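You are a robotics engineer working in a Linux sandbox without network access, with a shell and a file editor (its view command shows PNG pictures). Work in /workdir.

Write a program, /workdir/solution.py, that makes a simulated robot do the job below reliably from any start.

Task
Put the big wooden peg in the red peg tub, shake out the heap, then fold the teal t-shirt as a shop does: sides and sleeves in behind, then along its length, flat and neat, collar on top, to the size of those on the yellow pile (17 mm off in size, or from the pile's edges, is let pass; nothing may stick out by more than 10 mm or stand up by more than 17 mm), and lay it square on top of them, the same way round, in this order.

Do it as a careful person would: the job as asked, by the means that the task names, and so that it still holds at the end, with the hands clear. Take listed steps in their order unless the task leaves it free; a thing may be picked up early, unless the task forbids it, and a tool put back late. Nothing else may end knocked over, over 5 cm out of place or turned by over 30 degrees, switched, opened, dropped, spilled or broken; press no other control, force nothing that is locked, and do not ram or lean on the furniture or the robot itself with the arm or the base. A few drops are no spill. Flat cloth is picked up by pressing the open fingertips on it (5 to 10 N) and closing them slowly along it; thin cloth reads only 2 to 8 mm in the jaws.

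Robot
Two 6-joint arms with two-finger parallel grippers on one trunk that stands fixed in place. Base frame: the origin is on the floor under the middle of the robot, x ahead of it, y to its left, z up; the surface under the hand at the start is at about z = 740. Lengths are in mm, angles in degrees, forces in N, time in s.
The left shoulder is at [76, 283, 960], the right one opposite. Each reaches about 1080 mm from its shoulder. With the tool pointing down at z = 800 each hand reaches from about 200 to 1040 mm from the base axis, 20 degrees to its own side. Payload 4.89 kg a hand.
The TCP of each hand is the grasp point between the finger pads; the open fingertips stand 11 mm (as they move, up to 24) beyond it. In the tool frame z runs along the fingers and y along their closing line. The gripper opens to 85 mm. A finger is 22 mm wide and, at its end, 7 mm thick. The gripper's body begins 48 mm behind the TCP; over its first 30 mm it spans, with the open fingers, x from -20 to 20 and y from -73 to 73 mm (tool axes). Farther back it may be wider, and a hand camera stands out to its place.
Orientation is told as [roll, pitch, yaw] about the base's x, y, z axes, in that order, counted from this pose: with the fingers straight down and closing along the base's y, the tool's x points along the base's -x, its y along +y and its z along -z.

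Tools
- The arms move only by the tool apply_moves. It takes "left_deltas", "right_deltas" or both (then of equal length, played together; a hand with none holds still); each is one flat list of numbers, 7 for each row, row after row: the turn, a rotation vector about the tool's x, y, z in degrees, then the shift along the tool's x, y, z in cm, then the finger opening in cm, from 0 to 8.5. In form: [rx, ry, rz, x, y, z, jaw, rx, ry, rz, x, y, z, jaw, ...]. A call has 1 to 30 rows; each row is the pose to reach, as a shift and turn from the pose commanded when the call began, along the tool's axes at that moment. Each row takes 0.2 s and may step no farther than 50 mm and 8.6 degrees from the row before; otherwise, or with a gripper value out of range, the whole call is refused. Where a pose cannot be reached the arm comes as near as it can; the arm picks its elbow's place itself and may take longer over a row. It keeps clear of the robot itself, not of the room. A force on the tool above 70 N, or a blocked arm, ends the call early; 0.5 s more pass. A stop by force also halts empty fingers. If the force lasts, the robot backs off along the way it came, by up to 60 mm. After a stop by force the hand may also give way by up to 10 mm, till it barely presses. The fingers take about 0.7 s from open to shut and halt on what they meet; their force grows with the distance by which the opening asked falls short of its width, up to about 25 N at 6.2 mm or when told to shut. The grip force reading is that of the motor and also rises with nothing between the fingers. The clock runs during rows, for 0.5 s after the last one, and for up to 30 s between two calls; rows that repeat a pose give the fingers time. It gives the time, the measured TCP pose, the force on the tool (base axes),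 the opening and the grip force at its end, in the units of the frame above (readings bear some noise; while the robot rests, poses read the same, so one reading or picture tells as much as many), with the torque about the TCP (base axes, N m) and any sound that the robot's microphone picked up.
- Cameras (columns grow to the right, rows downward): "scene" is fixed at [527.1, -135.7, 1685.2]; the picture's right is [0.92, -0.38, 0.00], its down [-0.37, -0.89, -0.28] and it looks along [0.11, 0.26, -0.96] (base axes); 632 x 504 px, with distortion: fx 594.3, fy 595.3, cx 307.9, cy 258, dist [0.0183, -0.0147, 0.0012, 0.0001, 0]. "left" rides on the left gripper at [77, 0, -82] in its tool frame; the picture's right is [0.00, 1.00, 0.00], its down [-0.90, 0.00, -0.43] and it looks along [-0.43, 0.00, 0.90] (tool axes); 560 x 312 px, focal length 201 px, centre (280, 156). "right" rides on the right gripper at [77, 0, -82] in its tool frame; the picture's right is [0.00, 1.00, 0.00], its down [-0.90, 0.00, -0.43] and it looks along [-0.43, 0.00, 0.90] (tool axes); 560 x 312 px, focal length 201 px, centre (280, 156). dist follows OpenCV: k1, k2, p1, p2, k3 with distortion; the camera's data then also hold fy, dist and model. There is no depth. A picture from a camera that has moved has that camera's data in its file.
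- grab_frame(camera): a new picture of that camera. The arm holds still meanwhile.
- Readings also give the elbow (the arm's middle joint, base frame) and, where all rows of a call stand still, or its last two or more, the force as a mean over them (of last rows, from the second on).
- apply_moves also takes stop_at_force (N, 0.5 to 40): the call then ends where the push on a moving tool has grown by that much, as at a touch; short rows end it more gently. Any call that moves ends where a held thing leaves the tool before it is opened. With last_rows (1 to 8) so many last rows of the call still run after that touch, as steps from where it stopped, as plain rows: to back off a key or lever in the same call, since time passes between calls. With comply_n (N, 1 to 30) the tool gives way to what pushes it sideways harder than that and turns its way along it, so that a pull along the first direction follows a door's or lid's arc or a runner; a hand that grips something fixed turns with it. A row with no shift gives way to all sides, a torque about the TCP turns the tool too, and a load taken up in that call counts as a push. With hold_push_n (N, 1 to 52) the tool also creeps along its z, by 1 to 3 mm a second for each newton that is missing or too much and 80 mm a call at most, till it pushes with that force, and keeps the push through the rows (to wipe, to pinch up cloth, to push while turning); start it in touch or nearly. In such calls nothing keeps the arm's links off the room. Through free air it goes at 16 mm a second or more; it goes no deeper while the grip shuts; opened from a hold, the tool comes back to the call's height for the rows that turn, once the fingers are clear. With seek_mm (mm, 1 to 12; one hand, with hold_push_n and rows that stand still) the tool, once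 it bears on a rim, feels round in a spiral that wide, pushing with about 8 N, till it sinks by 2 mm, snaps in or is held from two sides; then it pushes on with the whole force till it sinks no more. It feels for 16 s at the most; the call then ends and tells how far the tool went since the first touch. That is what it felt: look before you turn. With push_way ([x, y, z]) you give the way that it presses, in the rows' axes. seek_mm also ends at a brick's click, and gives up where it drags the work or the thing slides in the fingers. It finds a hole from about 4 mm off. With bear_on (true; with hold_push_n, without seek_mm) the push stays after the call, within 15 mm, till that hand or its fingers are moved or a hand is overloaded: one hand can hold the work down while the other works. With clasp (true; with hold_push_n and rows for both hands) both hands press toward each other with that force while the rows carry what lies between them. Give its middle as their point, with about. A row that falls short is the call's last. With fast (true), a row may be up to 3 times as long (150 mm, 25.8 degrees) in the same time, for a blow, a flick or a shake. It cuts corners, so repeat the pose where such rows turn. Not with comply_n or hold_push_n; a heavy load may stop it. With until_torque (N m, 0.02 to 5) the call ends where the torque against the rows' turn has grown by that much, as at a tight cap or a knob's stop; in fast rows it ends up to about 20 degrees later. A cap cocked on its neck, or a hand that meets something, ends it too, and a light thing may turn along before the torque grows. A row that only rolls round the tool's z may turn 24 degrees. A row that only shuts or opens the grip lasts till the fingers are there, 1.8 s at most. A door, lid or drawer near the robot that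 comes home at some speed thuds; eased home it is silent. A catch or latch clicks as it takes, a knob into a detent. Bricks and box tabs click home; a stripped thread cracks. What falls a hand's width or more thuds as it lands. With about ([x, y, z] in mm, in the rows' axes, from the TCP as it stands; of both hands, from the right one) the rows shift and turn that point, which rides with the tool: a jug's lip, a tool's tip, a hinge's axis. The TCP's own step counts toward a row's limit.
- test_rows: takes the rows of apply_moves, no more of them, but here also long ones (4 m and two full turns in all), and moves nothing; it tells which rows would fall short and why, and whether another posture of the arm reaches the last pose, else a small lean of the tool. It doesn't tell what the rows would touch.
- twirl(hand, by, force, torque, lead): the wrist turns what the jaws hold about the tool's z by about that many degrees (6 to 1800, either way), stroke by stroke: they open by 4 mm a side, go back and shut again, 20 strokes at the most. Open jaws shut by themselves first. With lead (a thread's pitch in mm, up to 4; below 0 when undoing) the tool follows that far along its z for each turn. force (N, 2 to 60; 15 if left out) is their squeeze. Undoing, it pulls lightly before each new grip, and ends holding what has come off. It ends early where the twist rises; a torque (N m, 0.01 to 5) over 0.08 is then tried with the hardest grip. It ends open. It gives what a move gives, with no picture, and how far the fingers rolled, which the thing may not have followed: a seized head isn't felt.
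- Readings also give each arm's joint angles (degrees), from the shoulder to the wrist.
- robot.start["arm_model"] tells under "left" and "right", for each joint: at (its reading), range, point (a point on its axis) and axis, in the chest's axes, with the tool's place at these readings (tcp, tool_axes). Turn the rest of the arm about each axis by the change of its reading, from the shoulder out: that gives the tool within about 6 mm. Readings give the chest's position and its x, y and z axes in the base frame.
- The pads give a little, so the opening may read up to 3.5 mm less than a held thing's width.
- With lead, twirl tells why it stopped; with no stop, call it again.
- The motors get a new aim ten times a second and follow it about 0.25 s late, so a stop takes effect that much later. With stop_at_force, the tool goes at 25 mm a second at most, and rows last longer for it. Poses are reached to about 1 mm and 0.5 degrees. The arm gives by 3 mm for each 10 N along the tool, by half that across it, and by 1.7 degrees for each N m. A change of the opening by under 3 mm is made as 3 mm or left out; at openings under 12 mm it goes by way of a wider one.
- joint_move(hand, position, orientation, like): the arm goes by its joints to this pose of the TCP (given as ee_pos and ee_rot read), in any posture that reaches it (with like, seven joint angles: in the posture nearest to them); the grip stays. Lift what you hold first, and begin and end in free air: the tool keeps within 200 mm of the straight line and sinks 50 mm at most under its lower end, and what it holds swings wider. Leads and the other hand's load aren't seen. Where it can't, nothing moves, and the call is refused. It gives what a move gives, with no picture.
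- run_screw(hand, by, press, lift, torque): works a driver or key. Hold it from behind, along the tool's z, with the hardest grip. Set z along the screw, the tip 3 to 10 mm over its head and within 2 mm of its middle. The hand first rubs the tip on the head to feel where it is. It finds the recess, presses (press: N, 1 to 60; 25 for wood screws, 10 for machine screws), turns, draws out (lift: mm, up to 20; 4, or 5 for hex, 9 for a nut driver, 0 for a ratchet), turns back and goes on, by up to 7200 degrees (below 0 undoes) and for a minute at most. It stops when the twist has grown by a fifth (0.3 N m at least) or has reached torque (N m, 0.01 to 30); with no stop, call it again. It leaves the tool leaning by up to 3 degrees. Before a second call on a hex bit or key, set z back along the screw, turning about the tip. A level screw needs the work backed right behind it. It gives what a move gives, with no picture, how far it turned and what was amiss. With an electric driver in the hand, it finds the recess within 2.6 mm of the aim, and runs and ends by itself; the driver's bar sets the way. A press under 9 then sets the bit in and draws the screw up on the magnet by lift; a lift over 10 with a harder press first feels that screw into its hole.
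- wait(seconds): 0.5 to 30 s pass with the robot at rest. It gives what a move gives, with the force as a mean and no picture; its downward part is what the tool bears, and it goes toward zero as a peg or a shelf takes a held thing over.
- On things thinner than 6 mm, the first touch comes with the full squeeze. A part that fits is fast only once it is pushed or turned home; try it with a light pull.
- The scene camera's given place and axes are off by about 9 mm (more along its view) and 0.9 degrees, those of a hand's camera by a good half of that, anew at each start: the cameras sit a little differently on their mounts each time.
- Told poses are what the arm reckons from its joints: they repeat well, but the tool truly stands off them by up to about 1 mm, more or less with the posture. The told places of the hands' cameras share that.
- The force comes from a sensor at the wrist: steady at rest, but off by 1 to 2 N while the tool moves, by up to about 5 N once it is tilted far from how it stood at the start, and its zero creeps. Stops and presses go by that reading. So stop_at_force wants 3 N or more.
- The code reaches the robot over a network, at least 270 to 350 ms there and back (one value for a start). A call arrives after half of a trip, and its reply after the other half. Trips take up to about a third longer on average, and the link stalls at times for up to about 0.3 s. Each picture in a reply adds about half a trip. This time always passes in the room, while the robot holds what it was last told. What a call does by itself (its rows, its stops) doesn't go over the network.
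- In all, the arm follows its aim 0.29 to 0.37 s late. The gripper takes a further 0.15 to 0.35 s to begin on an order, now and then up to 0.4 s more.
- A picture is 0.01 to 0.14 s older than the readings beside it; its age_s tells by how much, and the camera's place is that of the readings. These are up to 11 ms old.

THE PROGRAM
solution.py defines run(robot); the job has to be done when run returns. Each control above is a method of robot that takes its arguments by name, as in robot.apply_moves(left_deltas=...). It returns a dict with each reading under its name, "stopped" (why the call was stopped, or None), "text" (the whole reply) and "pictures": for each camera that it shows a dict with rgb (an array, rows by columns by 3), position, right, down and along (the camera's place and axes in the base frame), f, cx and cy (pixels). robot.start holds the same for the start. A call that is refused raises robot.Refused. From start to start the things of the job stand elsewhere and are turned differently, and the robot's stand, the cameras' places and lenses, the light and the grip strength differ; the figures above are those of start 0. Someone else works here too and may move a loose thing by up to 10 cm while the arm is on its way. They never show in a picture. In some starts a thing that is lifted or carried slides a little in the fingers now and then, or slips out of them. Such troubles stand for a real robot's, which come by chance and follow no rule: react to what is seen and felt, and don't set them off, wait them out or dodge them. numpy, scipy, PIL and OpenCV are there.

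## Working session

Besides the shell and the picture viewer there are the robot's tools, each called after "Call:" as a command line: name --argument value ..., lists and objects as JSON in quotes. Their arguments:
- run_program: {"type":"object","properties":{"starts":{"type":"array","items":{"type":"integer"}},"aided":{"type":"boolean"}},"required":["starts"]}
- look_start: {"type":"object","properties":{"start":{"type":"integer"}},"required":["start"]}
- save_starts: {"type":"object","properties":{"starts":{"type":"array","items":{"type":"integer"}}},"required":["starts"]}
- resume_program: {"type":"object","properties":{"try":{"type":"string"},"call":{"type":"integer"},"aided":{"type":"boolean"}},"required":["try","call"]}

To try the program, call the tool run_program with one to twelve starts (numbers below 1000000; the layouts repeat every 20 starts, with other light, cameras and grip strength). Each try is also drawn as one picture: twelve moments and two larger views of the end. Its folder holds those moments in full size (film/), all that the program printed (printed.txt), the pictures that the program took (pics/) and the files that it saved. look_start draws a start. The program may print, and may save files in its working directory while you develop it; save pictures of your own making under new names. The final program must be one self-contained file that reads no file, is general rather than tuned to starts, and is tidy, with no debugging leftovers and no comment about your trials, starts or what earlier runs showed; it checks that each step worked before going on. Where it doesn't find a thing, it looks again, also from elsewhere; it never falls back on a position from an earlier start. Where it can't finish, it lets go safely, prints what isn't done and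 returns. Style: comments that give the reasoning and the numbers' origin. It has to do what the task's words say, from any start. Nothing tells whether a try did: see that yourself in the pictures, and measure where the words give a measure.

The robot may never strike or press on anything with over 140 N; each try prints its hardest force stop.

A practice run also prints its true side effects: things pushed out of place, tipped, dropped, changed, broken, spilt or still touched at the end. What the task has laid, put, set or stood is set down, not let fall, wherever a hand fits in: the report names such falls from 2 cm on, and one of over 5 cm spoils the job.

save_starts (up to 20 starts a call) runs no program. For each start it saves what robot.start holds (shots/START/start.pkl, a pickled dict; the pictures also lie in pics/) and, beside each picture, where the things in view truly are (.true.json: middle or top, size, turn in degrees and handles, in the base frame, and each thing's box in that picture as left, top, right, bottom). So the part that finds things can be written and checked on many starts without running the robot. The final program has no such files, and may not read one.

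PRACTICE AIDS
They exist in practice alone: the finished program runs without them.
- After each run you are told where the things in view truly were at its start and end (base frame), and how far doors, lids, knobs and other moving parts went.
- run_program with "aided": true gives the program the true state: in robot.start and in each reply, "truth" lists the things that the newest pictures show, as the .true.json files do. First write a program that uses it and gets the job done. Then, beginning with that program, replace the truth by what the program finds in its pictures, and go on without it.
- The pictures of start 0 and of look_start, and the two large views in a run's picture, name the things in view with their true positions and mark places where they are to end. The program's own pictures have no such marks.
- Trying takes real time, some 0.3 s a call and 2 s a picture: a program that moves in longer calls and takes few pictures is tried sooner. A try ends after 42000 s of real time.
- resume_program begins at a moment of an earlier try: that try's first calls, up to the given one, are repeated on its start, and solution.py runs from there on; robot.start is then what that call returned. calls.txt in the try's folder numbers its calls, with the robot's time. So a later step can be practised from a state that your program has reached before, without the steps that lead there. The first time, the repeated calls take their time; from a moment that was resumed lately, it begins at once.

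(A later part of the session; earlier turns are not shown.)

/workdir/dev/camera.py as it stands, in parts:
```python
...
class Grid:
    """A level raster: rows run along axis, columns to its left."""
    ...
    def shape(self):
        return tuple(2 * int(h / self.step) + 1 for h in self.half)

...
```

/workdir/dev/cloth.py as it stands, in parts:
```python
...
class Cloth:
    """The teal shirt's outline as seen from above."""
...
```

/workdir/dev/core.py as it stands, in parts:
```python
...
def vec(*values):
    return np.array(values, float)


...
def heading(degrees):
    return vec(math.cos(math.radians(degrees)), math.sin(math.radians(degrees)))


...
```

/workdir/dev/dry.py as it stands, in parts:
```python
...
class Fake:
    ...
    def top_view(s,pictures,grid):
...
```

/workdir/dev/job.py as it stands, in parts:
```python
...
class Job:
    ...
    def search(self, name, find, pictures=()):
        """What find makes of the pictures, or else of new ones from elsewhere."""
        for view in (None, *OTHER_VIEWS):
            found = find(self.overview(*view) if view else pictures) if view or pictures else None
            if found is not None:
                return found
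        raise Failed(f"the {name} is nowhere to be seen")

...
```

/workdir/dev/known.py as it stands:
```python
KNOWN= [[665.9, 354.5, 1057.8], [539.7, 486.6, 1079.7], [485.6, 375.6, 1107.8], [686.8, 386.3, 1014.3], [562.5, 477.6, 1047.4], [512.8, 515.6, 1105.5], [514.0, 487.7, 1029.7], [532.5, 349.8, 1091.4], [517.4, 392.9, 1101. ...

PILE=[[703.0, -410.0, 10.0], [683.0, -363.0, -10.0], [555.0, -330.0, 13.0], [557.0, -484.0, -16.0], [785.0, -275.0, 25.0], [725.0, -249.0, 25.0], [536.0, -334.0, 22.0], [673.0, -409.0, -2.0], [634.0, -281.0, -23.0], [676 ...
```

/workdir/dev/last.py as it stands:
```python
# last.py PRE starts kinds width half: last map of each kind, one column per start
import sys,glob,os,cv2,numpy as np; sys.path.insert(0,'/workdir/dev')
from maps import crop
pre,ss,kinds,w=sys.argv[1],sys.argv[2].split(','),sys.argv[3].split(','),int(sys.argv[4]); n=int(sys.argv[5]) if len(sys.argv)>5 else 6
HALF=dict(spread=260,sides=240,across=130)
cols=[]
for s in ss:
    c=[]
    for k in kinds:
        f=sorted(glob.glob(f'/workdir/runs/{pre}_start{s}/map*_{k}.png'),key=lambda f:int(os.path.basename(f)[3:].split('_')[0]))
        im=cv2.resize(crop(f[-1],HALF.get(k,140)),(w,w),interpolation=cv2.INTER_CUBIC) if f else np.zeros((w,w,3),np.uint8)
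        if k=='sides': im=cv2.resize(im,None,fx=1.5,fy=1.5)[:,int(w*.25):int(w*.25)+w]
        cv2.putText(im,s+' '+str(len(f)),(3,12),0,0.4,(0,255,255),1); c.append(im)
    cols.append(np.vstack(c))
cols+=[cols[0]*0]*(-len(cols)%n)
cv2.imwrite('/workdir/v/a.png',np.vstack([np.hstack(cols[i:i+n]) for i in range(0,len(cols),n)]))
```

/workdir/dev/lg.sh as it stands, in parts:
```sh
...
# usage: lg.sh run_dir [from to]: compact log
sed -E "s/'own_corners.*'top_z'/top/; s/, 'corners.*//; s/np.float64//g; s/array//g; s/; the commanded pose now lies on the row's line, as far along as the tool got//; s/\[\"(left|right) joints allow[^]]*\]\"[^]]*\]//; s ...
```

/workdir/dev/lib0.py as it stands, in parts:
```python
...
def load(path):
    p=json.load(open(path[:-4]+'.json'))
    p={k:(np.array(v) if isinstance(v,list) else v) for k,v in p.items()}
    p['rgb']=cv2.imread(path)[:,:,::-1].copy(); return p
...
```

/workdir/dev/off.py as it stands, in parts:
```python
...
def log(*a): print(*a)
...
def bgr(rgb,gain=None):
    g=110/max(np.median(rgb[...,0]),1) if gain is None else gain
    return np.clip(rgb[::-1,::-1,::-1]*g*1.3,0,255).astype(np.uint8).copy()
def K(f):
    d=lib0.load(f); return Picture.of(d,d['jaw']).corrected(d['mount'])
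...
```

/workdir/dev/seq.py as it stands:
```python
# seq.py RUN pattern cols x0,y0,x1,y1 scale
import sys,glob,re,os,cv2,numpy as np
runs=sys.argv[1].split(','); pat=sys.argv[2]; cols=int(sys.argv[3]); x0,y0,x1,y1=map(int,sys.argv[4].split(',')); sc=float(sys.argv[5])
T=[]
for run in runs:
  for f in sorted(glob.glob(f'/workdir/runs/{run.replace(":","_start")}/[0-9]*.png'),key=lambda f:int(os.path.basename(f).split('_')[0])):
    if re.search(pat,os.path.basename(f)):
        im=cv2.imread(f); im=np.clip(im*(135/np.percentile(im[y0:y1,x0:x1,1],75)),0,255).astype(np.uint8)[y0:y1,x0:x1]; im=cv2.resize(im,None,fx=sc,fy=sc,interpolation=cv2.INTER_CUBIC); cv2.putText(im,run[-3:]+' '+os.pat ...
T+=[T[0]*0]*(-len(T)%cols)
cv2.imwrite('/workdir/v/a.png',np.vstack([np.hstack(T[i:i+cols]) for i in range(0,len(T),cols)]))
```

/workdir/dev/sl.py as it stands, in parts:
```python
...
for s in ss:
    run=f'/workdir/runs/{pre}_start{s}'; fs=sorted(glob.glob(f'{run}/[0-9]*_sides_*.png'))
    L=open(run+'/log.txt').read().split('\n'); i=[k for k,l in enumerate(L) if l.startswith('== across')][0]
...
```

```bash
cd /workdir; python3 dev/pk.py 020; for s in 261 262 264 265 266 267 269 270 271 274 276; do echo $s $(grep -o 'STROKE.*' runs/020_start$s/log.txt | cut -d' ' -f2-) $(grep -h '^wider' runs/020_start$s/log.txt) $(grep -hE '^FIRST|^FINAL' runs/020_start$s/log.txt | grep -o "top.*"); done; python3 dev/hm.py 020 261,262,264,265,266,267,269,270,271,274,276 first
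```

```text
261 strip top 41 top 58 hem u [53,44] neck 16 L [236,234,228] W [184,185,187,185,185,183,181] gaps [3.5,3.1] [7.0,6.6] h [7.6,7.7]
262 strip top 44 top 54 hem u [28,47] neck 16 L [224,232,232] W [182,184,187,186,188,189,188] gaps [5.6,4.8] [6.8,6.8] h [8.1,9.0]
264 strip top 30 top 46 hem u [43,36] neck 2 L [226,230,226] W [171,178,181,182,184,184,183] gaps [6.4,5.3] [6.9,8.1] h [12.1,8.6]
265 strip top 32 top 50 hem u [28,25] neck 11 L [218,221,221] W [180,180,178,178,178,180] gaps [4.9,2.7] [8.0,5.3] h [9.7,8.2]
266 strip top 33 top 49 hem u [18,19] neck 32 L [226,229,228] W [175,180,184,184,182,180,179] gaps [4.8,4.8] [6.4,7.6] h [9.9,7.5]
267 strip top 41 top 55 hem u [66,41] neck 7 L [232,234,231] W [186,187,188,187,186,186,186] gaps [2.8,2.4] [7.6,6.9] h [6.7,8.8]
269 strip top 29 top 54 hem u [42,53] neck 12 L [225,231,227] W [184,187,188,189,189,191,190] gaps [2.4,2.4] [5.6,5.6] h [8.2,10.6]
270 strip top 40 top 61 hem u [25,33] neck 17 L [221,226,225] W [180,182,183,182,181,182,179] gaps [3.1,3.6] [6.8,6.0] h [10.7,8.6]
271 strip top 52 top 57 hem u [32,35] neck 6 L [225,229,224] W [184,186,187,186,185,188,186] gaps [3.2,4.4] [7.2,6.8] h [7.8,8.3]
273 ValueError(max() iterable argument is empty)
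274 strip top 36 top 47 hem u [44,41] neck 17 L [230,232,231] W [182,184,185,185,189,191,189] gaps [6.4,3.6] [7.6,6.8] h [8.1,9.7]
276 strip top 35 top 53 hem u [46,45] neck 11 L [227,234,231] W [184,188,187,187,185,185,183] gaps [3.3,3.0] [7.8,6.7] h [9.3,8.5]
261 0 0 12 wider 22.7 top': 829.0} top': 821.0}
262 1 1 12 wider 19.3 top': 836.0} top': 850.0}
264 1 0 16 wider 10.7 wider 15.6 top': 828.0} top': 834.0}
265 0 1 16 wider 16.1 wider 20.5 top': 829.0} top': 891.0}
266 1 0 12 wider 13.0 wider 20.2 top': 851.0} top': 849.0}
267 1 1 12 wider 21.0 top': 834.0} top': 838.0}
269 0 0 16 wider 17.7 wider 20.5 top': 832.0} top': 832.0}
270 1 1 16 wider 18.9 wider 20.3 top': 831.0} top': 879.0}
271 1 0 12 wider 22.7 top': 831.0} top': 826.0}
274 1 0 16 wider 16.4 wider 21.2 top': 831.0} top': 858.0}
276 1 1 16 wider 14.0 wider 20.2 top': 829.0} top': 829.0}
261 pct 10/50/90/99 [22. 30. 36. 38.] true top 38.0
262 pct 10/50/90/99 [26. 30. 34. 42.] true top 45.0
264 pct 10/50/90/99 [20. 27. 32. 36.] true top 37.0
265 pct 10/50/90/99 [22. 28. 32. 39.] true top 38.0
266 pct 10/50/90/99 [21. 34. 54. 58.] true top 60.0
267 pct 10/50/90/99 [16. 30. 38. 42.] true top 43.0
269 pct 10/50/90/99 [26. 30. 39. 60.] true top 41.0
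270 pct 10/50/90/99 [22. 28. 36. 60.] true top 40.0
271 pct 10/50/90/99 [20. 27. 34. 38.] true top 40.0
274 pct 10/50/90/99 [24. 32. 36. 39.] true top 40.0
276 pct 10/50/90/99 [21. 27. 33. 38.] true top 38.0
```

View /workdir/v/a.png

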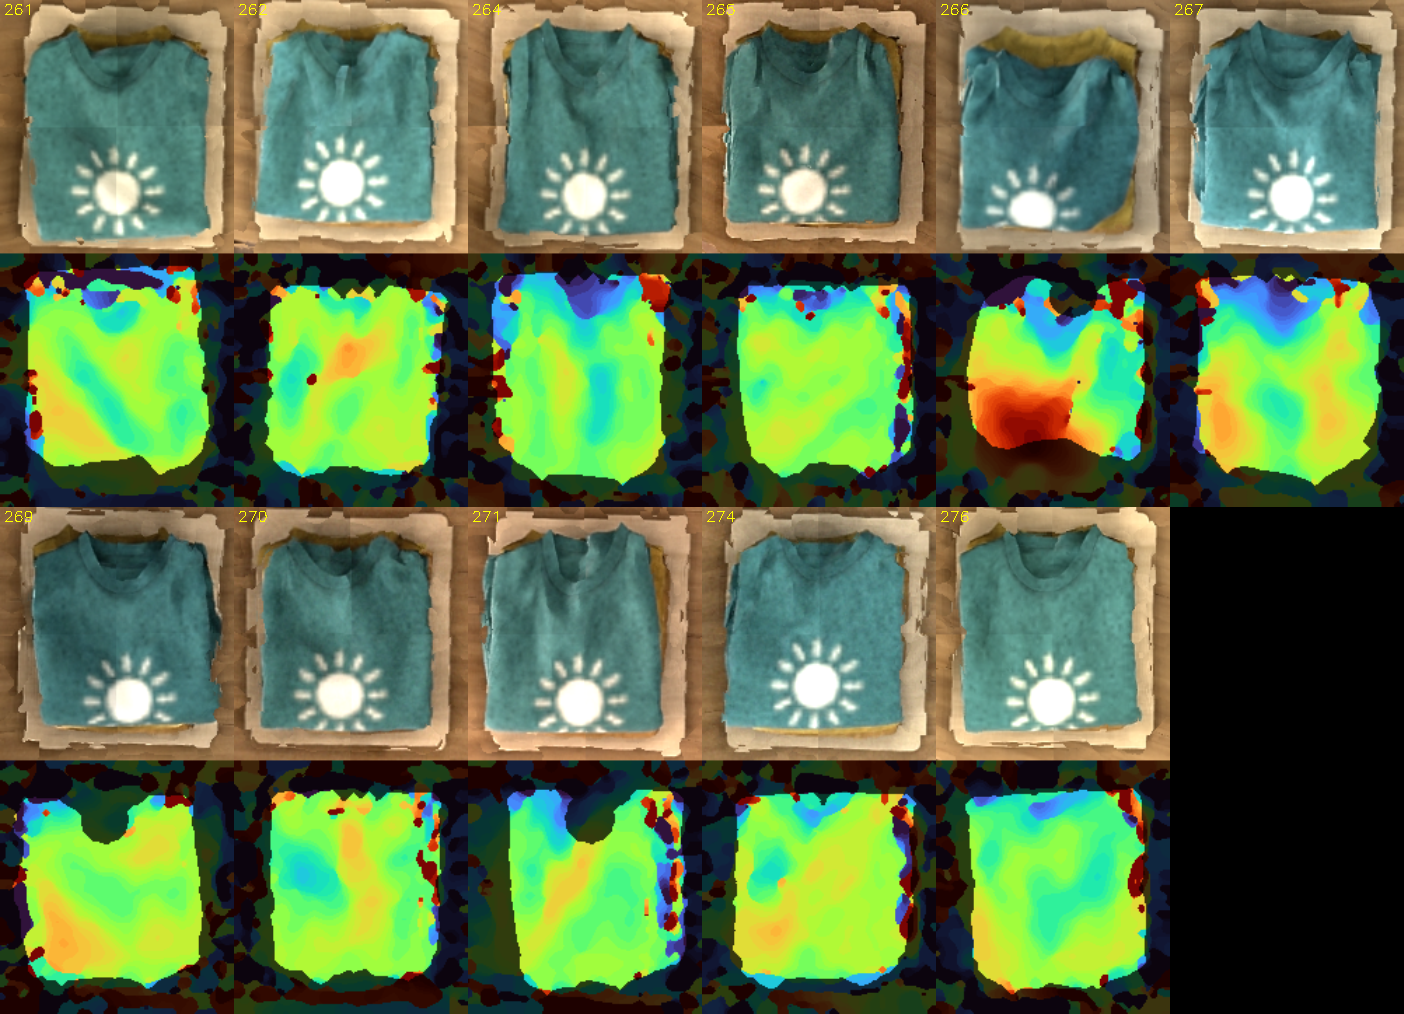

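```bash
cd /workdir; sed -n '11,60p' runs/020_start273/log.txt | sed 's/array//g; s/np.float64//g; s/\["left joints.*"\]//' | cut -c1-300; grep -n -i -E "limit|318" runs/020_start273/calls.txt | cut -c1-250 | head
```

```text
bench Box(centre=([396., -40.]), axis=([1., 0.]), length=0.0, width=0.0, top=0.0) 6.099500144194772
== spread 73.2
look 15 area 29112.75 True {'own_corners': [[605.0, -69.0, 741.0], [613.0, -141.0, 741.0], [511.0, -198.0, 741.0], [686.0, -93.0, 741.0]], 'neck': [587.0, -232.0, 745.0], 'top_z': 851.0, 'lies_open': 0.2, 'corners': [[709.0, -78.0, 743.0], [661.0, -47.0, 743.0], [492.0, -196.0, 748.0], [565.0, -247.
hem None print 0.0
    pinched t 84.2 w234 | l [690, -88, 741] y-59 l[0, 0] F[2.0, 0.9, 7.5] gap 2.2 | r [512, -195, 740] y91 l[0, 0] F[-2.4, -0.1, 8.7] gap 1.9 clr 78
    carried t 87.5 w323 | l [734, -158, 1118] y-90 l[12, -10] F[-0.2, -0.9, -1.0] gap 1.9 | r [526, -160, 1119] y60 l[4, 7] F[-0.2, 0.0, -0.3] gap 1.9 clr 62
    carried t 95.8 w483 | l [881, -158, 1118] y-90 l[31, -24] F[-2.3, -2.1, -1.0] gap 2.2 | r [381, -161, 1119] y60 l[4, 7] F[2.8, -0.1, -0.3] gap 1.9 clr 210
taut at 500
    carried t 98.7 w538 | l [876, -157, 1110] y-90 l[28, -24] F[-1.8, -2.7, -1.2] gap 1.9 | r [385, -161, 1111] y60 l[0, 0] F[1.1, -0.6, -0.2] gap 1.9 clr 199
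    carried t 103.1 w679 | l [883, 130, 760] y-90 l[4, -4] F[-1.2, -0.5, -0.3] gap 1.9 | r [394, 129, 759] y60 l[0, 5] F[0.8, -0.7, 0.1] gap 1.9 clr 62
== spread 107.2
look 17 area 101821.5 True {'own_corners': [[771.0, -139.0, 751.0], [477.0, -130.0, 742.0], [411.0, 113.0, 747.0], [876.0, 128.0, 747.0]], 'neck': [637.0, 51.0, 746.0], 'top_z': 771.0, 'lies_open': 0.67, 'corners': [[771.0, -139.0, 751.0], [881.0, 141.0, 755.0], [397.0, 129.0, 748.0], [477.0, -130.0
hem Box(centre=([ 627.7, -133.5]), axis=([0., 1.]), length=0.0, width=(293.54556282162815), top=0.0) print 0.0
    pinched t 117.5 w925 | l [760, -119, 742] y-1 l[0, 0] F[-0.3, -2.8, 6.5] gap 3.0 | r [497, -113, 740] y-1 l[0, 0] F[0.6, -2.4, 7.6] gap 2.2 clr 80
    carried t 122.9 w1123 | l [582, 93, 1202] y90 l[0, 0] F[0.1, -0.2, -0.6] gap 3.0 | r [580, -172, 1203] y90 l[0, 0] F[0.3, -0.2, -0.3] gap 2.2 clr 120
  not arrived: stopped in row 11 (left hand): the force on the tool changed by as much as was asked; the commanded pose now lies on the row's line, as far along as the tool got  {'left': (([ 582.,  119., 1202.]), ([ 581.,  114., 1202.])), 'right': (([ 580., -197., 1203.]), ([ 580., -191., 1204.]))}
    carried t 126.0 w1204 | l [581, 114, 1202] y90 l[0, 0] F[-0.3, -3.9, -0.5] gap 2.2 | r [580, -191, 1204] y90 l[0, 0] F[0.0, 3.0, -0.1] gap 2.2 clr 160
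taut at 305
    carried t 130.6 w1323 | l [390, 110, 1201] y90 l[0, 0] F[-0.3, -2.9, -1.1] gap 2.2 | r [390, -191, 1200] y90 l[0, 0] F[0.2, 2.6, -0.7] gap 2.2 clr 155
    carried t 133.4 w1392 | l [390, 110, 1200] y90 l[0, 0] F[0.2, -2.5, -0.1] gap 2.2 | r [390, -190, 1200] y90 l[0, 0] F[0.1, 2.5, -0.4] gap 2.2 clr 155
    carried t 139.0 w1536 | l [796, 109, 749] y90 l[0, 0] F[-0.8, -3.1, 0.8] gap 3.0 | r [797, -189, 750] y90 l[0, 0] F[0.1, 2.0, 0.1] gap 2.2 clr 153
== spread 143.1
look 19 area 139540.5 True {'own_corners': [[816.0, 114.0, 744.0], [810.0, -204.0, 742.0], [445.0, -190.0, 741.0], [471.0, 182.0, 750.0]], 'neck': [400.0, -40.0, 743.0], 'top_z': 766.0, 'lies_open': 0.92, 'corners': [[810.0, -204.0, 742.0], [816.0, 114.0, 744.0], [471.0, 182.0, 750.0], [458.0, -236.
hem Box(centre=([813.7, -43.9]), axis=([-1.,  0.]), length=0.0, width=(314.2044228078494), top=0.0) print 555.75
  not arrived: stopped in row 17 (left hand): the force on the tool passed its limit at 318 N (the readings are from after the stop); the commanded pose is now the measured one  {'left': (([518., 174., 749.]), ([518., 174., 772.])), 'right': (([ 457., -231.,  748.]), ([ 458., -232.,  772.]))}
== spread 158.3
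look 21 area 139770.0 True {'own_corners': [[816.0, 114.0, 744.0], [810.0, -204.0, 742.0], [445.0, -190.0, 741.0], [471.0, 182.0, 750.0]], 'neck': [400.0, -40.0, 743.0], 'top_z': 766.0, 'lies_open': 0.92, 'corners': [[810.0, -204.0, 742.0], [816.0, 114.0, 744.0], [471.0, 182.0, 750.0], [458.0, -236.
hem Box(centre=([813. , -44.2]), axis=([-1.,  0.]), length=0.0, width=(315.54763366637604), top=0.0) print 654.75
    pinched t 168.3 w1735 | l [802, 100, 740] y-43 l[0, 0] F[1.1, 1.9, 6.2] gap 1.9 | r [799, -189, 740] y46 l[0, 0] F[1.6, -1.7, 7.5] gap 2.2 clr 176
    carried t 172.8 w1848 | l [777, -161, 1118] y-132 l[15, -16] F[-0.9, -1.6, -1.3] gap 1.9 | r [488, -159, 1121] y-43 l[0, 0] F[0.7, -0.1, -0.6] gap 2.2 clr -1000
  not arrived: stopped in row 7 (left hand): the force on the tool changed by as much as was asked; the commanded pose now lies on the row's line, as far along as the tool got  {'left': (([ 883., -161., 1118.]), ([ 798., -161., 1117.])), 'right': (([ 383., -159., 1121.]), ([ 467., -160., 1120.]))}
    carried t 175.1 w1893 | l [798, -161, 1117] y-132 l[18, -18] F[-3.7, -1.6, -0.1] gap 1.9 | r [467, -160, 1120] y-43 l[0, 0] F[3.6, -0.5, -0.5] gap 2.2 clr 116
taut at 330
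    carried t 177.9 w1945 | l [790, -160, 1110] y-132 l[18, -14] F[-1.9, -1.1, -0.3] gap 1.9 | r [470, -158, 1111] y-43 l[0, 0] F[2.3, -0.2, 0.0] gap 2.2 clr 95
    carried t 182.0 w2047 | l [801, 129, 759] y-132 l[0, 0] F[-2.4, -1.0, -0.1] gap 1.9 | r [477, 131, 759] y-43 l[0, 0] F[2.8, -0.5, 0.3] gap 2.2 clr 120
```

View /workdir/runs/020_start273/film.png

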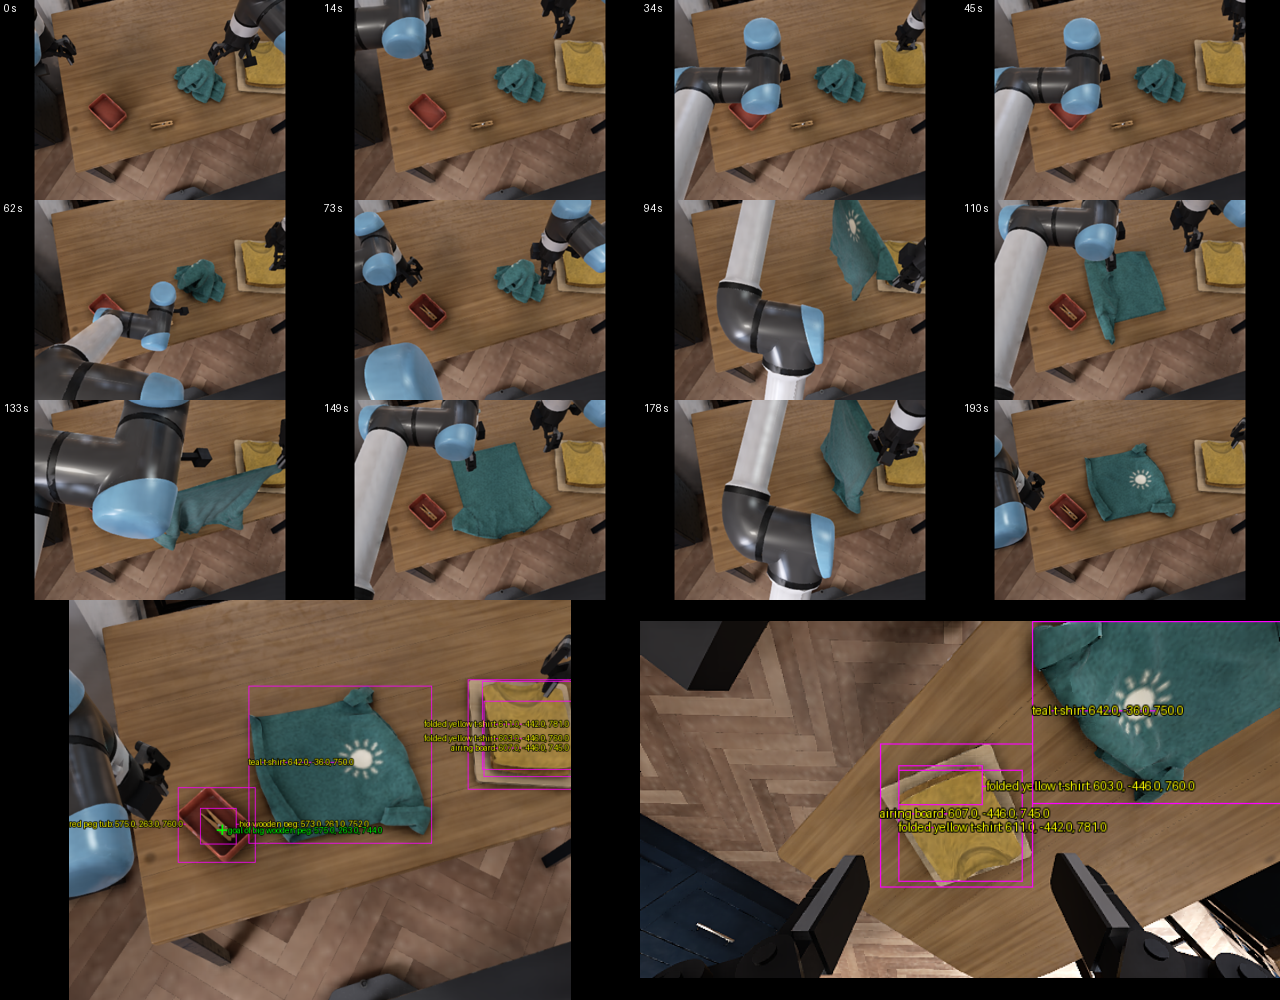

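```bash
cd /workdir; python3 - <<'EOF'
exec(open('/workdir/dev/off.py').read())
import re
run='/workdir/runs/020_start273'
pics=[K(f) for f in sorted(glob.glob(run+'/1[89]_spread_*.png'))]
c=Cloth(pics,Grid(vec(596,-40),(400,340),743,1.5))
im=bgr(c.rgb,0.9); m=c.mask[::-1,::-1].astype(np.uint8); cv2.drawContours(im,cv2.findContours(m,cv2.RETR_LIST,cv2.CHAIN_APPROX_NONE)[0],-1,(255,0,255),1)
cv2.imwrite('v/a.png',cv2.resize(im[100:440],None,fx=2,fy=2)); print(c.print_area)
import collections
for f in sorted(glob.glob('/workdir/runs/0[12]*_start*/log.txt')):
    a=[float(x) for x in re.findall(r'print ([\d.]+)',open(f).read())]
    a=[x for x in a if x>0]
    if a: print(f[14:26],a,end='; ')
EOF
```

```text
551.25
013_start120 [245.25, 1287.0]; 013_start121 [38.25, 22.5, 24.75]; 013_start122 [49.5]; 013_start124 [639.0, 1766.25]; 013_start125 [591.75, 319.5, 1957.5, 1955.25]; 013_start126 [299.25]; 013_start127 [994.5, 1716.75]; 013_start128 [1399.5, 1714.5]; 013_start129 [483.75, 1662.75]; 013_start130 [416.25, 834.75, 2004.75, 2020.5]; 013_start131 [96.75, 1755.0]; 014_start143 [1833.75]; 014_start152 [1721.25]; 014_start153 [63.0]; 014_start155 [1737.0]; 014_start156 [1676.25]; 014_start157 [1775.25]; 014_start158 [141.75]; 015_start160 [1566.0]; 015_start161 [18.0]; 015_start163 [24.75, 1669.5]; 015_start167 [1849.5]; 015_start169 [1570.5]; 015_start171 [1584.0]; 015_start173 [83.25]; 015_start176 [36.0, 1440.0]; 015_start177 [1784.25]; 016_start181 [157.5]; 016_start183 [1797.75]; 016_start187 [1827.0]; 016_start188 [1707.75]; 016_start189 [1512.0]; 016_start190 [11.25]; 016_start191 [1599.75]; 016_start192 [1836.0]; 016_start196 [1806.75]; 016_start197 [1833.75]; 017_start200 [1489.5]; 017_start203 [1833.75]; 017_start207 [1892.25]; 017_start209 [2025.0]; 017_start212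 [1685.25]; 017_start213 [11.25]; 017_start216 [11.25, 1503.0]; 017_start217 [24.75, 1820.25]; 018_start220 [1399.5]; 018_start221 [58.5]; 018_start224 [297.0, 1138.5]; 018_start228 [141.75, 1741.5]; 018_start231 [1343.25]; 018_start232 [1820.25]; 018_start235 [38.25, 1588.5]; 018_start237 [38.25, 1692.0]; 018_start239 [56.25]; 019_start243 [1734.75]; 019_start244 [1813.5]; 019_start245 [63.0]; 019_start247 [11.25, 1613.25]; 019_start249 [1095.75]; 019_start251 [1320.75]; 019_start253 [110.25]; 019_start254 [18.0, 144.0]; 019_start256 [1026.0]; 020_start264 [1840.5]; 020_start267 [130.5, 1788.75]; 020_start269 [11.25, 1458.0]; 020_start270 [11.25]; 020_start271 [85.5, 1680.75]; 020_start273 [555.75, 654.75]; 020_start276 [1714.5]; 
```

View /workdir/v/a.png

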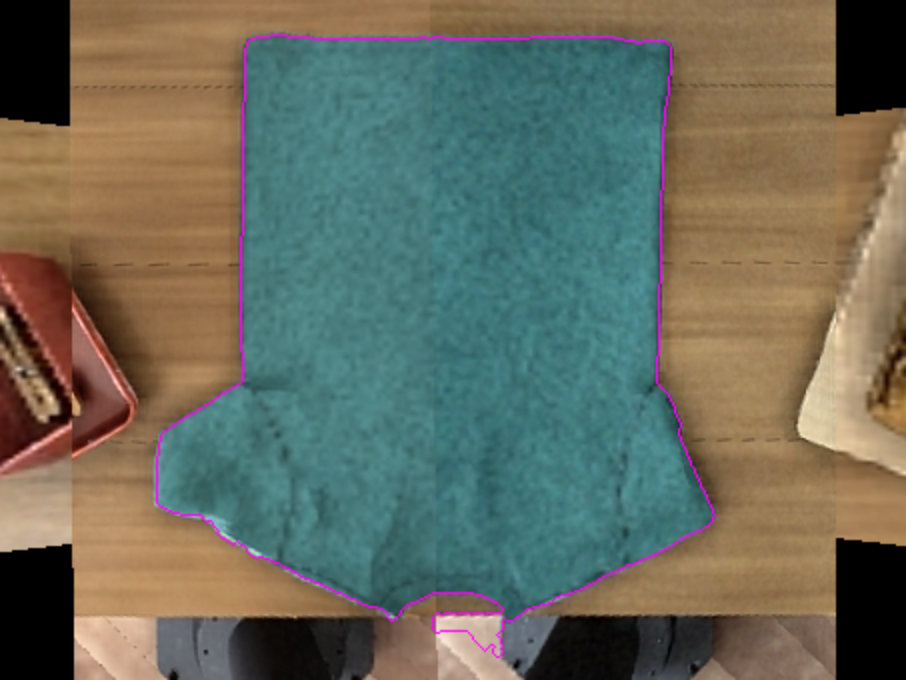

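```bash
cd /workdir; for s in 261 262 264 265 266 267 269 270 271 274 276; do echo $s $(grep -h '^FIRST' runs/020_start$s/log.txt | tr -d "' " | cut -c7-); done; python3 dev/last.py 020 266,262,265,269,270,274 spread,sides,across 220; cp v/a.png v/b.png; python3 dev/seq.py 020:266,020:262,020:274 'pinch|hang|laid' 8 130,60,430,300 0.6; python3 - <<'EOF'
import cv2,numpy as np
a,b=cv2.imread('/workdir/v/a.png'),cv2.imread('/workdir/v/b.png'); w=max(a.shape[1],b.shape[1])
cv2.imwrite('/workdir/v/a.png',np.vstack([np.pad(x,((0,0),(0,w-x.shape[1]),(0,0))) for x in (b,a)]))
EOF
```

```text
261 far:[102,87,94],near:[124,124,117],left:[91,93,96,100,102,102,92],right:[95,94,95,95,97,98,89],top:829.0}
262 far:[96,90,97],near:[105,110,106],left:[103,100,98,95,92,88,83],right:[86,88,89,90,90,92,82],top:836.0}
264 far:[113,102,108],near:[114,118,113],left:[91,87,86,85,83,87,79],right:[97,99,99,100,99,99,82],top:828.0}
265 far:[101,85,99],near:[106,108,105],left:[102,103,103,104,101,99,91],right:[85,86,87,86,84,80,72],top:829.0}
266 far:[85,68,76],near:[107,113,98],left:[106,105,105,103,104,100,100],right:[74,83,89,91,90,86,51],top:851.0}
267 far:[107,104,105],near:[108,114,108],left:[106,106,104,104,104,94,88],right:[107,95,95,95,96,98,98],top:834.0}
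269 far:[95,92,102],near:[107,108,103],left:[83,85,90,92,92,88,84],right:[109,108,108,108,111,106,96],top:832.0}
270 far:[96,87,98],near:[109,111,108],left:[91,89,91,90,89,90,83],right:[93,94,94,95,94,90,87],top:831.0}
271 far:[101,101,115],near:[105,109,105],left:[107,105,106,106,106,106,101],right:[86,84,84,83,81,77,75],top:831.0}
274 far:[103,96,107],near:[104,106,100],left:[105,103,104,103,102,98,87],right:[86,86,86,87,88,87,84],top:831.0}
276 far:[102,96,107],near:[113,114,109],left:[92,92,94,96,96,95,93],right:[97,96,95,94,93,91,89],top:829.0}
```

View /workdir/v/a.png

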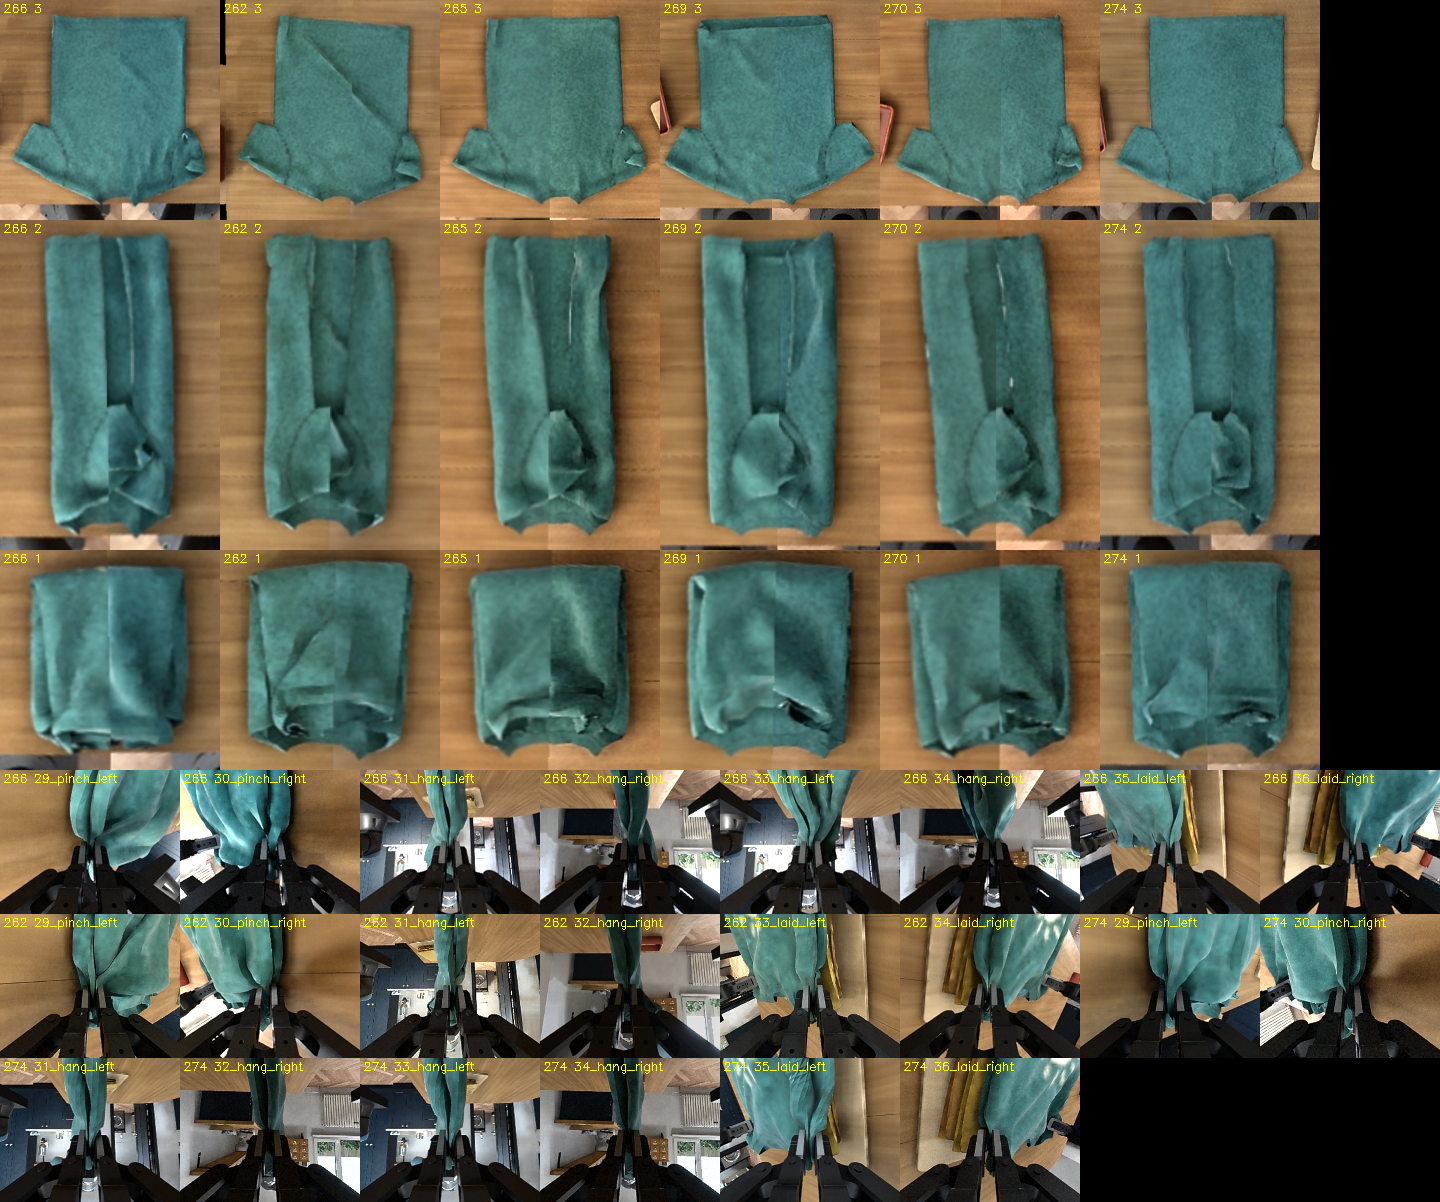

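```bash
cd /workdir; cat > dev/tr.py <<'EOF'
# tr.py PRE: true marks (hem corners, neck) through the transfer, in the packet's and the pile's frames
import sys,glob,re,json,os,numpy as np
sys.path.insert(0,'/workdir/dev'); from known import PILE
hd=lambda a:np.array([np.cos(np.radians(a)),np.sin(np.radians(a))])
for run in sorted(sum([glob.glob(f'/workdir/runs/{p}_start*') for p in sys.argv[1:]],[])):
    s=int(run.split('start')[1]); L=open(run+'/log.txt').read().split('\n')
    if not any(l.startswith('FIRST') for l in L): continue
    i=max(k for k,l in enumerate(L) if l.startswith('== across'))
    m=re.match(r'profile \[([^\]]*)\] (\S+) ends (\[[^\]]*\]) (\[[^\]]*\]) (\[[^\]]*\])',[l for l in L[i:] if l.startswith('profile')][0])
    fr=lambda c,a:(lambda p:np.round((np.array(p[:2])-c)@np.array([hd(a),hd(a+90)]).T).astype(int).tolist())
    S=fr(np.array(m[1].split(),float),float(m[2])); P=fr(np.array(PILE[s%20][:2]),PILE[s%20][2])
    T=lambda tag,k=-1:json.load(open(sorted(glob.glob(f'{run}/[0-9]*_{tag}_*.json'))[k]))['tee']
    car=[l for l in L[i:] if 'carried' in l][-1]; tips=[eval(x) for x in re.findall(r'[lr] (\[[^\]]*\]) y',car)]
    F=eval([l for l in L if l.startswith('FIRST')][0][6:]); first=re.search(r"shoulders \[\('(.)",'\n'.join(L))[1]
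    le,ri=np.array(eval(m[4])),np.array(eval(m[5]))
    t0,t1,t2,t3=T('sides'),T('across'),T('laid'),T('first')
    print(s,first,'strip neck',S(t0['neck']),'| pk neck',S(t1['neck']),'hemv',(S(t1['own_corners'][0])[1]+S(t1['own_corners'][1])[1])//2,'off',(le-ri)[[0,1,-1]]//2,'L',eval(m[3])[1],'| pinch neck',S(T('pinch',0)['neck']),S(T('pinch',-1)['neck']),
      '| tips',[P(t) for t in tips],'laid neck',P(t2['neck']),'| end neck',P(t3['neck']),'off',((np.array(F['left'])-F['right'])//2)[[0,3,5]],'L',max(F['far'])+F['near'][1])
EOF
python3 dev/tr.py 020 019 | tr -d ',' 
```

```text
241 l strip neck [11 -5] | pk neck [7 -4] hemv 0 off [ 3  3 -2] L 220 | pinch neck [8 -5] [9 -6] | tips [[48 81] [47 -79]] laid neck [93 -6] | end neck [90 -4] off [-7 -5 -2] L 216
242 l strip neck [15 1] | pk neck [19 0] hemv -4 off [0 0 0] L 229 | pinch neck [20 0] [19 -1] | tips [[51 73] [53 -69]] laid neck [77 -5] | end neck [74 -9] off [10  4  1] L 205
243 l strip neck [6 -10] | pk neck [7 -9] hemv 22 off [-1  0 -2] L 232 | pinch neck [5 -5] [6 -5] | tips [[51 68] [53 -71]] laid neck [95 -16] | end neck [95 -17] off [-3  2  1] L 225
245 l strip neck [15 -4] | pk neck [2 3] hemv 11 off [  4   1 -16] L 214 | pinch neck [2 7] [2 7] | tips [[41 77] [43 -74]] laid neck [68 1] | end neck [76 -14] off [-15  -7  -5] L 202
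247 l strip neck [4 -10] | pk neck [4 -10] hemv -11 off [0 0 0] L 233 | pinch neck [3 -7] [2 -6] | tips [[53 70] [55 -65]] laid neck [97 -9] | end neck [94 -12] off [ 5 -3 -7] L 215
249 l strip neck [7 -13] | pk neck [-5 -5] hemv 14 off [  3   1 -12] L 211 | pinch neck [-7 1] [-7 3] | tips [[41 70] [44 -73]] laid neck [87 -4] | end neck [89 2] off [ 4  6 12] L 206
250 l strip neck [13 9] | pk neck [-3 15] hemv 5 off [  1  -2 -16] L 211 | pinch neck [-4 12] [-5 11] | tips [[40 68] [43 -67]] laid neck [82 -3] | end neck [81 -1] off [2 2 5] L 206
253 l strip neck [8 13] | pk neck [8 13] hemv -1 off [-1 -1  2] L 232 | pinch neck [7 13] [8 10] | tips [[51 84] [56 -79]] laid neck [102 19] | end neck [99 17] off [-7 -6 -4] L 225
254 l strip neck [15 -7] | pk neck [-3 -6] hemv -4 off [2 2 1] L 209 | pinch neck [-4 -5] [-4 -7] | tips [[42 77] [42 -73]] laid neck [94 -12] | end neck [89 -10] off [-2 -2  1] L 206
256 l strip neck [5 -11] | pk neck [6 -10] hemv -12 off [0 1 1] L 231 | pinch neck [6 -6] [7 -7] | tips [[51 77] [55 -75]] laid neck [103 -6] | end neck [101 -5] off [-4 -1  0] L 231
261 l strip neck [15 3] | pk neck [16 5] hemv 19 off [ 2  1 -6] L 234 | pinch neck [19 7] [19 6] | tips [[55 80] [53 -81]] laid neck [82 4] | end neck [84 5] off [-2  2  2] L 226
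262 l strip neck [14 6] | pk neck [16 6] hemv -2 off [ 2  2 -1] L 232 | pinch neck [17 5] [17 5] | tips [[52 75] [56 -74]] laid neck [85 7] | end neck [85 5] off [ 8  2 -2] L 207
264 l strip neck [4 -7] | pk neck [2 -1] hemv 5 off [ 3  2 -3] L 230 | pinch neck [2 -3] [2 -2] | tips [[53 68] [53 -66]] laid neck [102 1] | end neck [102 -3] off [-3 -8 -6] L 231
265 l strip neck [8 0] | pk neck [11 -1] hemv -7 off [ 0 -1  0] L 221 | pinch neck [12 1] [13 0] | tips [[46 78] [46 -70]] laid neck [84 6] | end neck [83 9] off [8 9 9] L 209
266 l strip neck [29 11] | pk neck [32 9] hemv -13 off [3 2 0] L 229 | pinch neck [31 9] [32 9] | tips [[53 75] [51 -71]] laid neck [66 9] | end neck [62 10] off [16  6  7] L 198
267 l strip neck [5 -11] | pk neck [7 -12] hemv 3 off [ 1  0 -2] L 234 | pinch neck [6 -9] [6 -9] | tips [[53 81] [56 -77]] laid neck [101 -7] | end neck [99 -16] off [-1  4 -2] L 221
269 l strip neck [7 -12] | pk neck [12 -12] hemv -4 off [ 1  0 -4] L 231 | pinch neck [10 -10] [12 -12] | tips [[50 77] [53 -80]] laid neck [94 -16] | end neck [89 -17] off [-13  -8  -9] L 210
270 l strip neck [13 10] | pk neck [17 9] hemv 0 off [ 1  0 -1] L 226 | pinch neck [21 5] [21 4] | tips [[51 73] [50 -77]] laid neck [84 10] | end neck [83 8] off [-1 -3  0] L 209
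271 l strip neck [4 -10] | pk neck [6 -11] hemv 3 off [1 1 0] L 229 | pinch neck [6 -7] [5 -4] | tips [[52 77] [55 -79]] laid neck [102 -12] | end neck [96 -12] off [10 11 14] L 224
274 l strip neck [14 -8] | pk neck [17 -9] hemv 5 off [ 2  1 -2] L 232 | pinch neck [16 -1] [16 1] | tips [[54 78] [55 -76]] laid neck [97 -5] | end neck [94 -8] off [9 8 5] L 213
276 l strip neck [6 -8] | pk neck [11 -10] hemv 7 off [ 0  0 -4] L 234 | pinch neck [12 -8] [11 -8] | tips [[54 78] [54 -78]] laid neck [95 -9] | end neck [94 -8] off [-3  1  2] L 221
```

```bash
cd /workdir; cat > dev/col.py <<'EOF'
# col.py PRE starts: collar end in the strip's frame (flat, strip, packet) with u ticks, and on the pile
import sys; sys.path.insert(0,'/workdir/dev')
exec(open('/workdir/dev/off.py').read())
import re
from known import PILE
tiles=[]
for a in sys.argv[1].split(','):
    pre,s=a.split(':'); run=f'/workdir/runs/{pre}_start{s}'
    L=open(run+'/log.txt').read().split('\n'); i=[k for k,l in enumerate(L) if l.startswith('== across')][0]
    m=re.match(r'profile \[([^\]]*)\] (\S+)',[l for l in L[i:] if l.startswith('profile')][0]); c=np.array(m[1].split(),float); ax=heading(float(m[2])); col=[]
    fs=lambda t:sorted(glob.glob(f'{run}/[0-9]*_{t}_*.png'))
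    for pics,z in ((fs('spread')[-2:],743),(fs('sides')[-2:],748),(fs('packet')[:1],748)):
        g=Grid(c+ax*40,(65,115),z,1.0,ax); im=bgr(top_view([K(f) for f in pics],g)[0],1.1); cv2.line(im,(0,105),(230,105),(0,255,255),1); col.append(im)
    p=PILE[int(s)%20]; g=Grid(np.array(p[:2])+heading(p[2])*65,(65,115),805,1.0,heading(p[2]))
    im=bgr(top_view([K(f) for f in fs('first')],g)[0],1.1); cv2.line(im,(0,15),(230,15),(0,255,255),1); col.append(im)
    im=np.vstack(col); cv2.putText(im,s,(3,14),0,0.5,(0,255,255),1); tiles.append(im)
tiles+=[tiles[0]*0]*(-len(tiles)%6)
cv2.imwrite('/workdir/v/a.png',np.vstack([np.hstack(tiles[i:i+6]) for i in range(0,len(tiles),6)]))
EOF
python3 dev/col.py 019:256,020:264,020:267,020:271,020:276,020:269,020:261,020:262,020:265,020:270,020:274,020:266; grep -E "^flat|^profile" runs/020_start266/log.txt | cut -c1-150
```

```text
flat? 440 [[161.0, 160.0, 160.0, 160.0, 160.0, 159.0, 157.0], [156.0, 156.0, 156.0, 155.0, 155.0, 155.0, 157.0]] [222. 204.] -0.3 -0.8
profile [331.8  59.1] -0.3 ends [436, 438, 441] [170, 216, 248, 243, 226, 207, 163, 162, 162, 161, 161, 159, 158, 157] [96, 97, 98, 98, 97, 98, 98, 98
profile [323.5  64.3] -0.3 ends [448, 451, 450] [74, 75, 75, 75, 76, 76, 77, 79, 81, 82, 84, 86, 86, 86] [96, 99, 103, 103, 102, 101, 101, 101, 101, 9
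profile [323.4  48.4] 1.1 ends [226, 229, 228] [91, 92, 92, 92, 91, 90, 90] [84, 88, 92, 92, 91, 90, 89]
```

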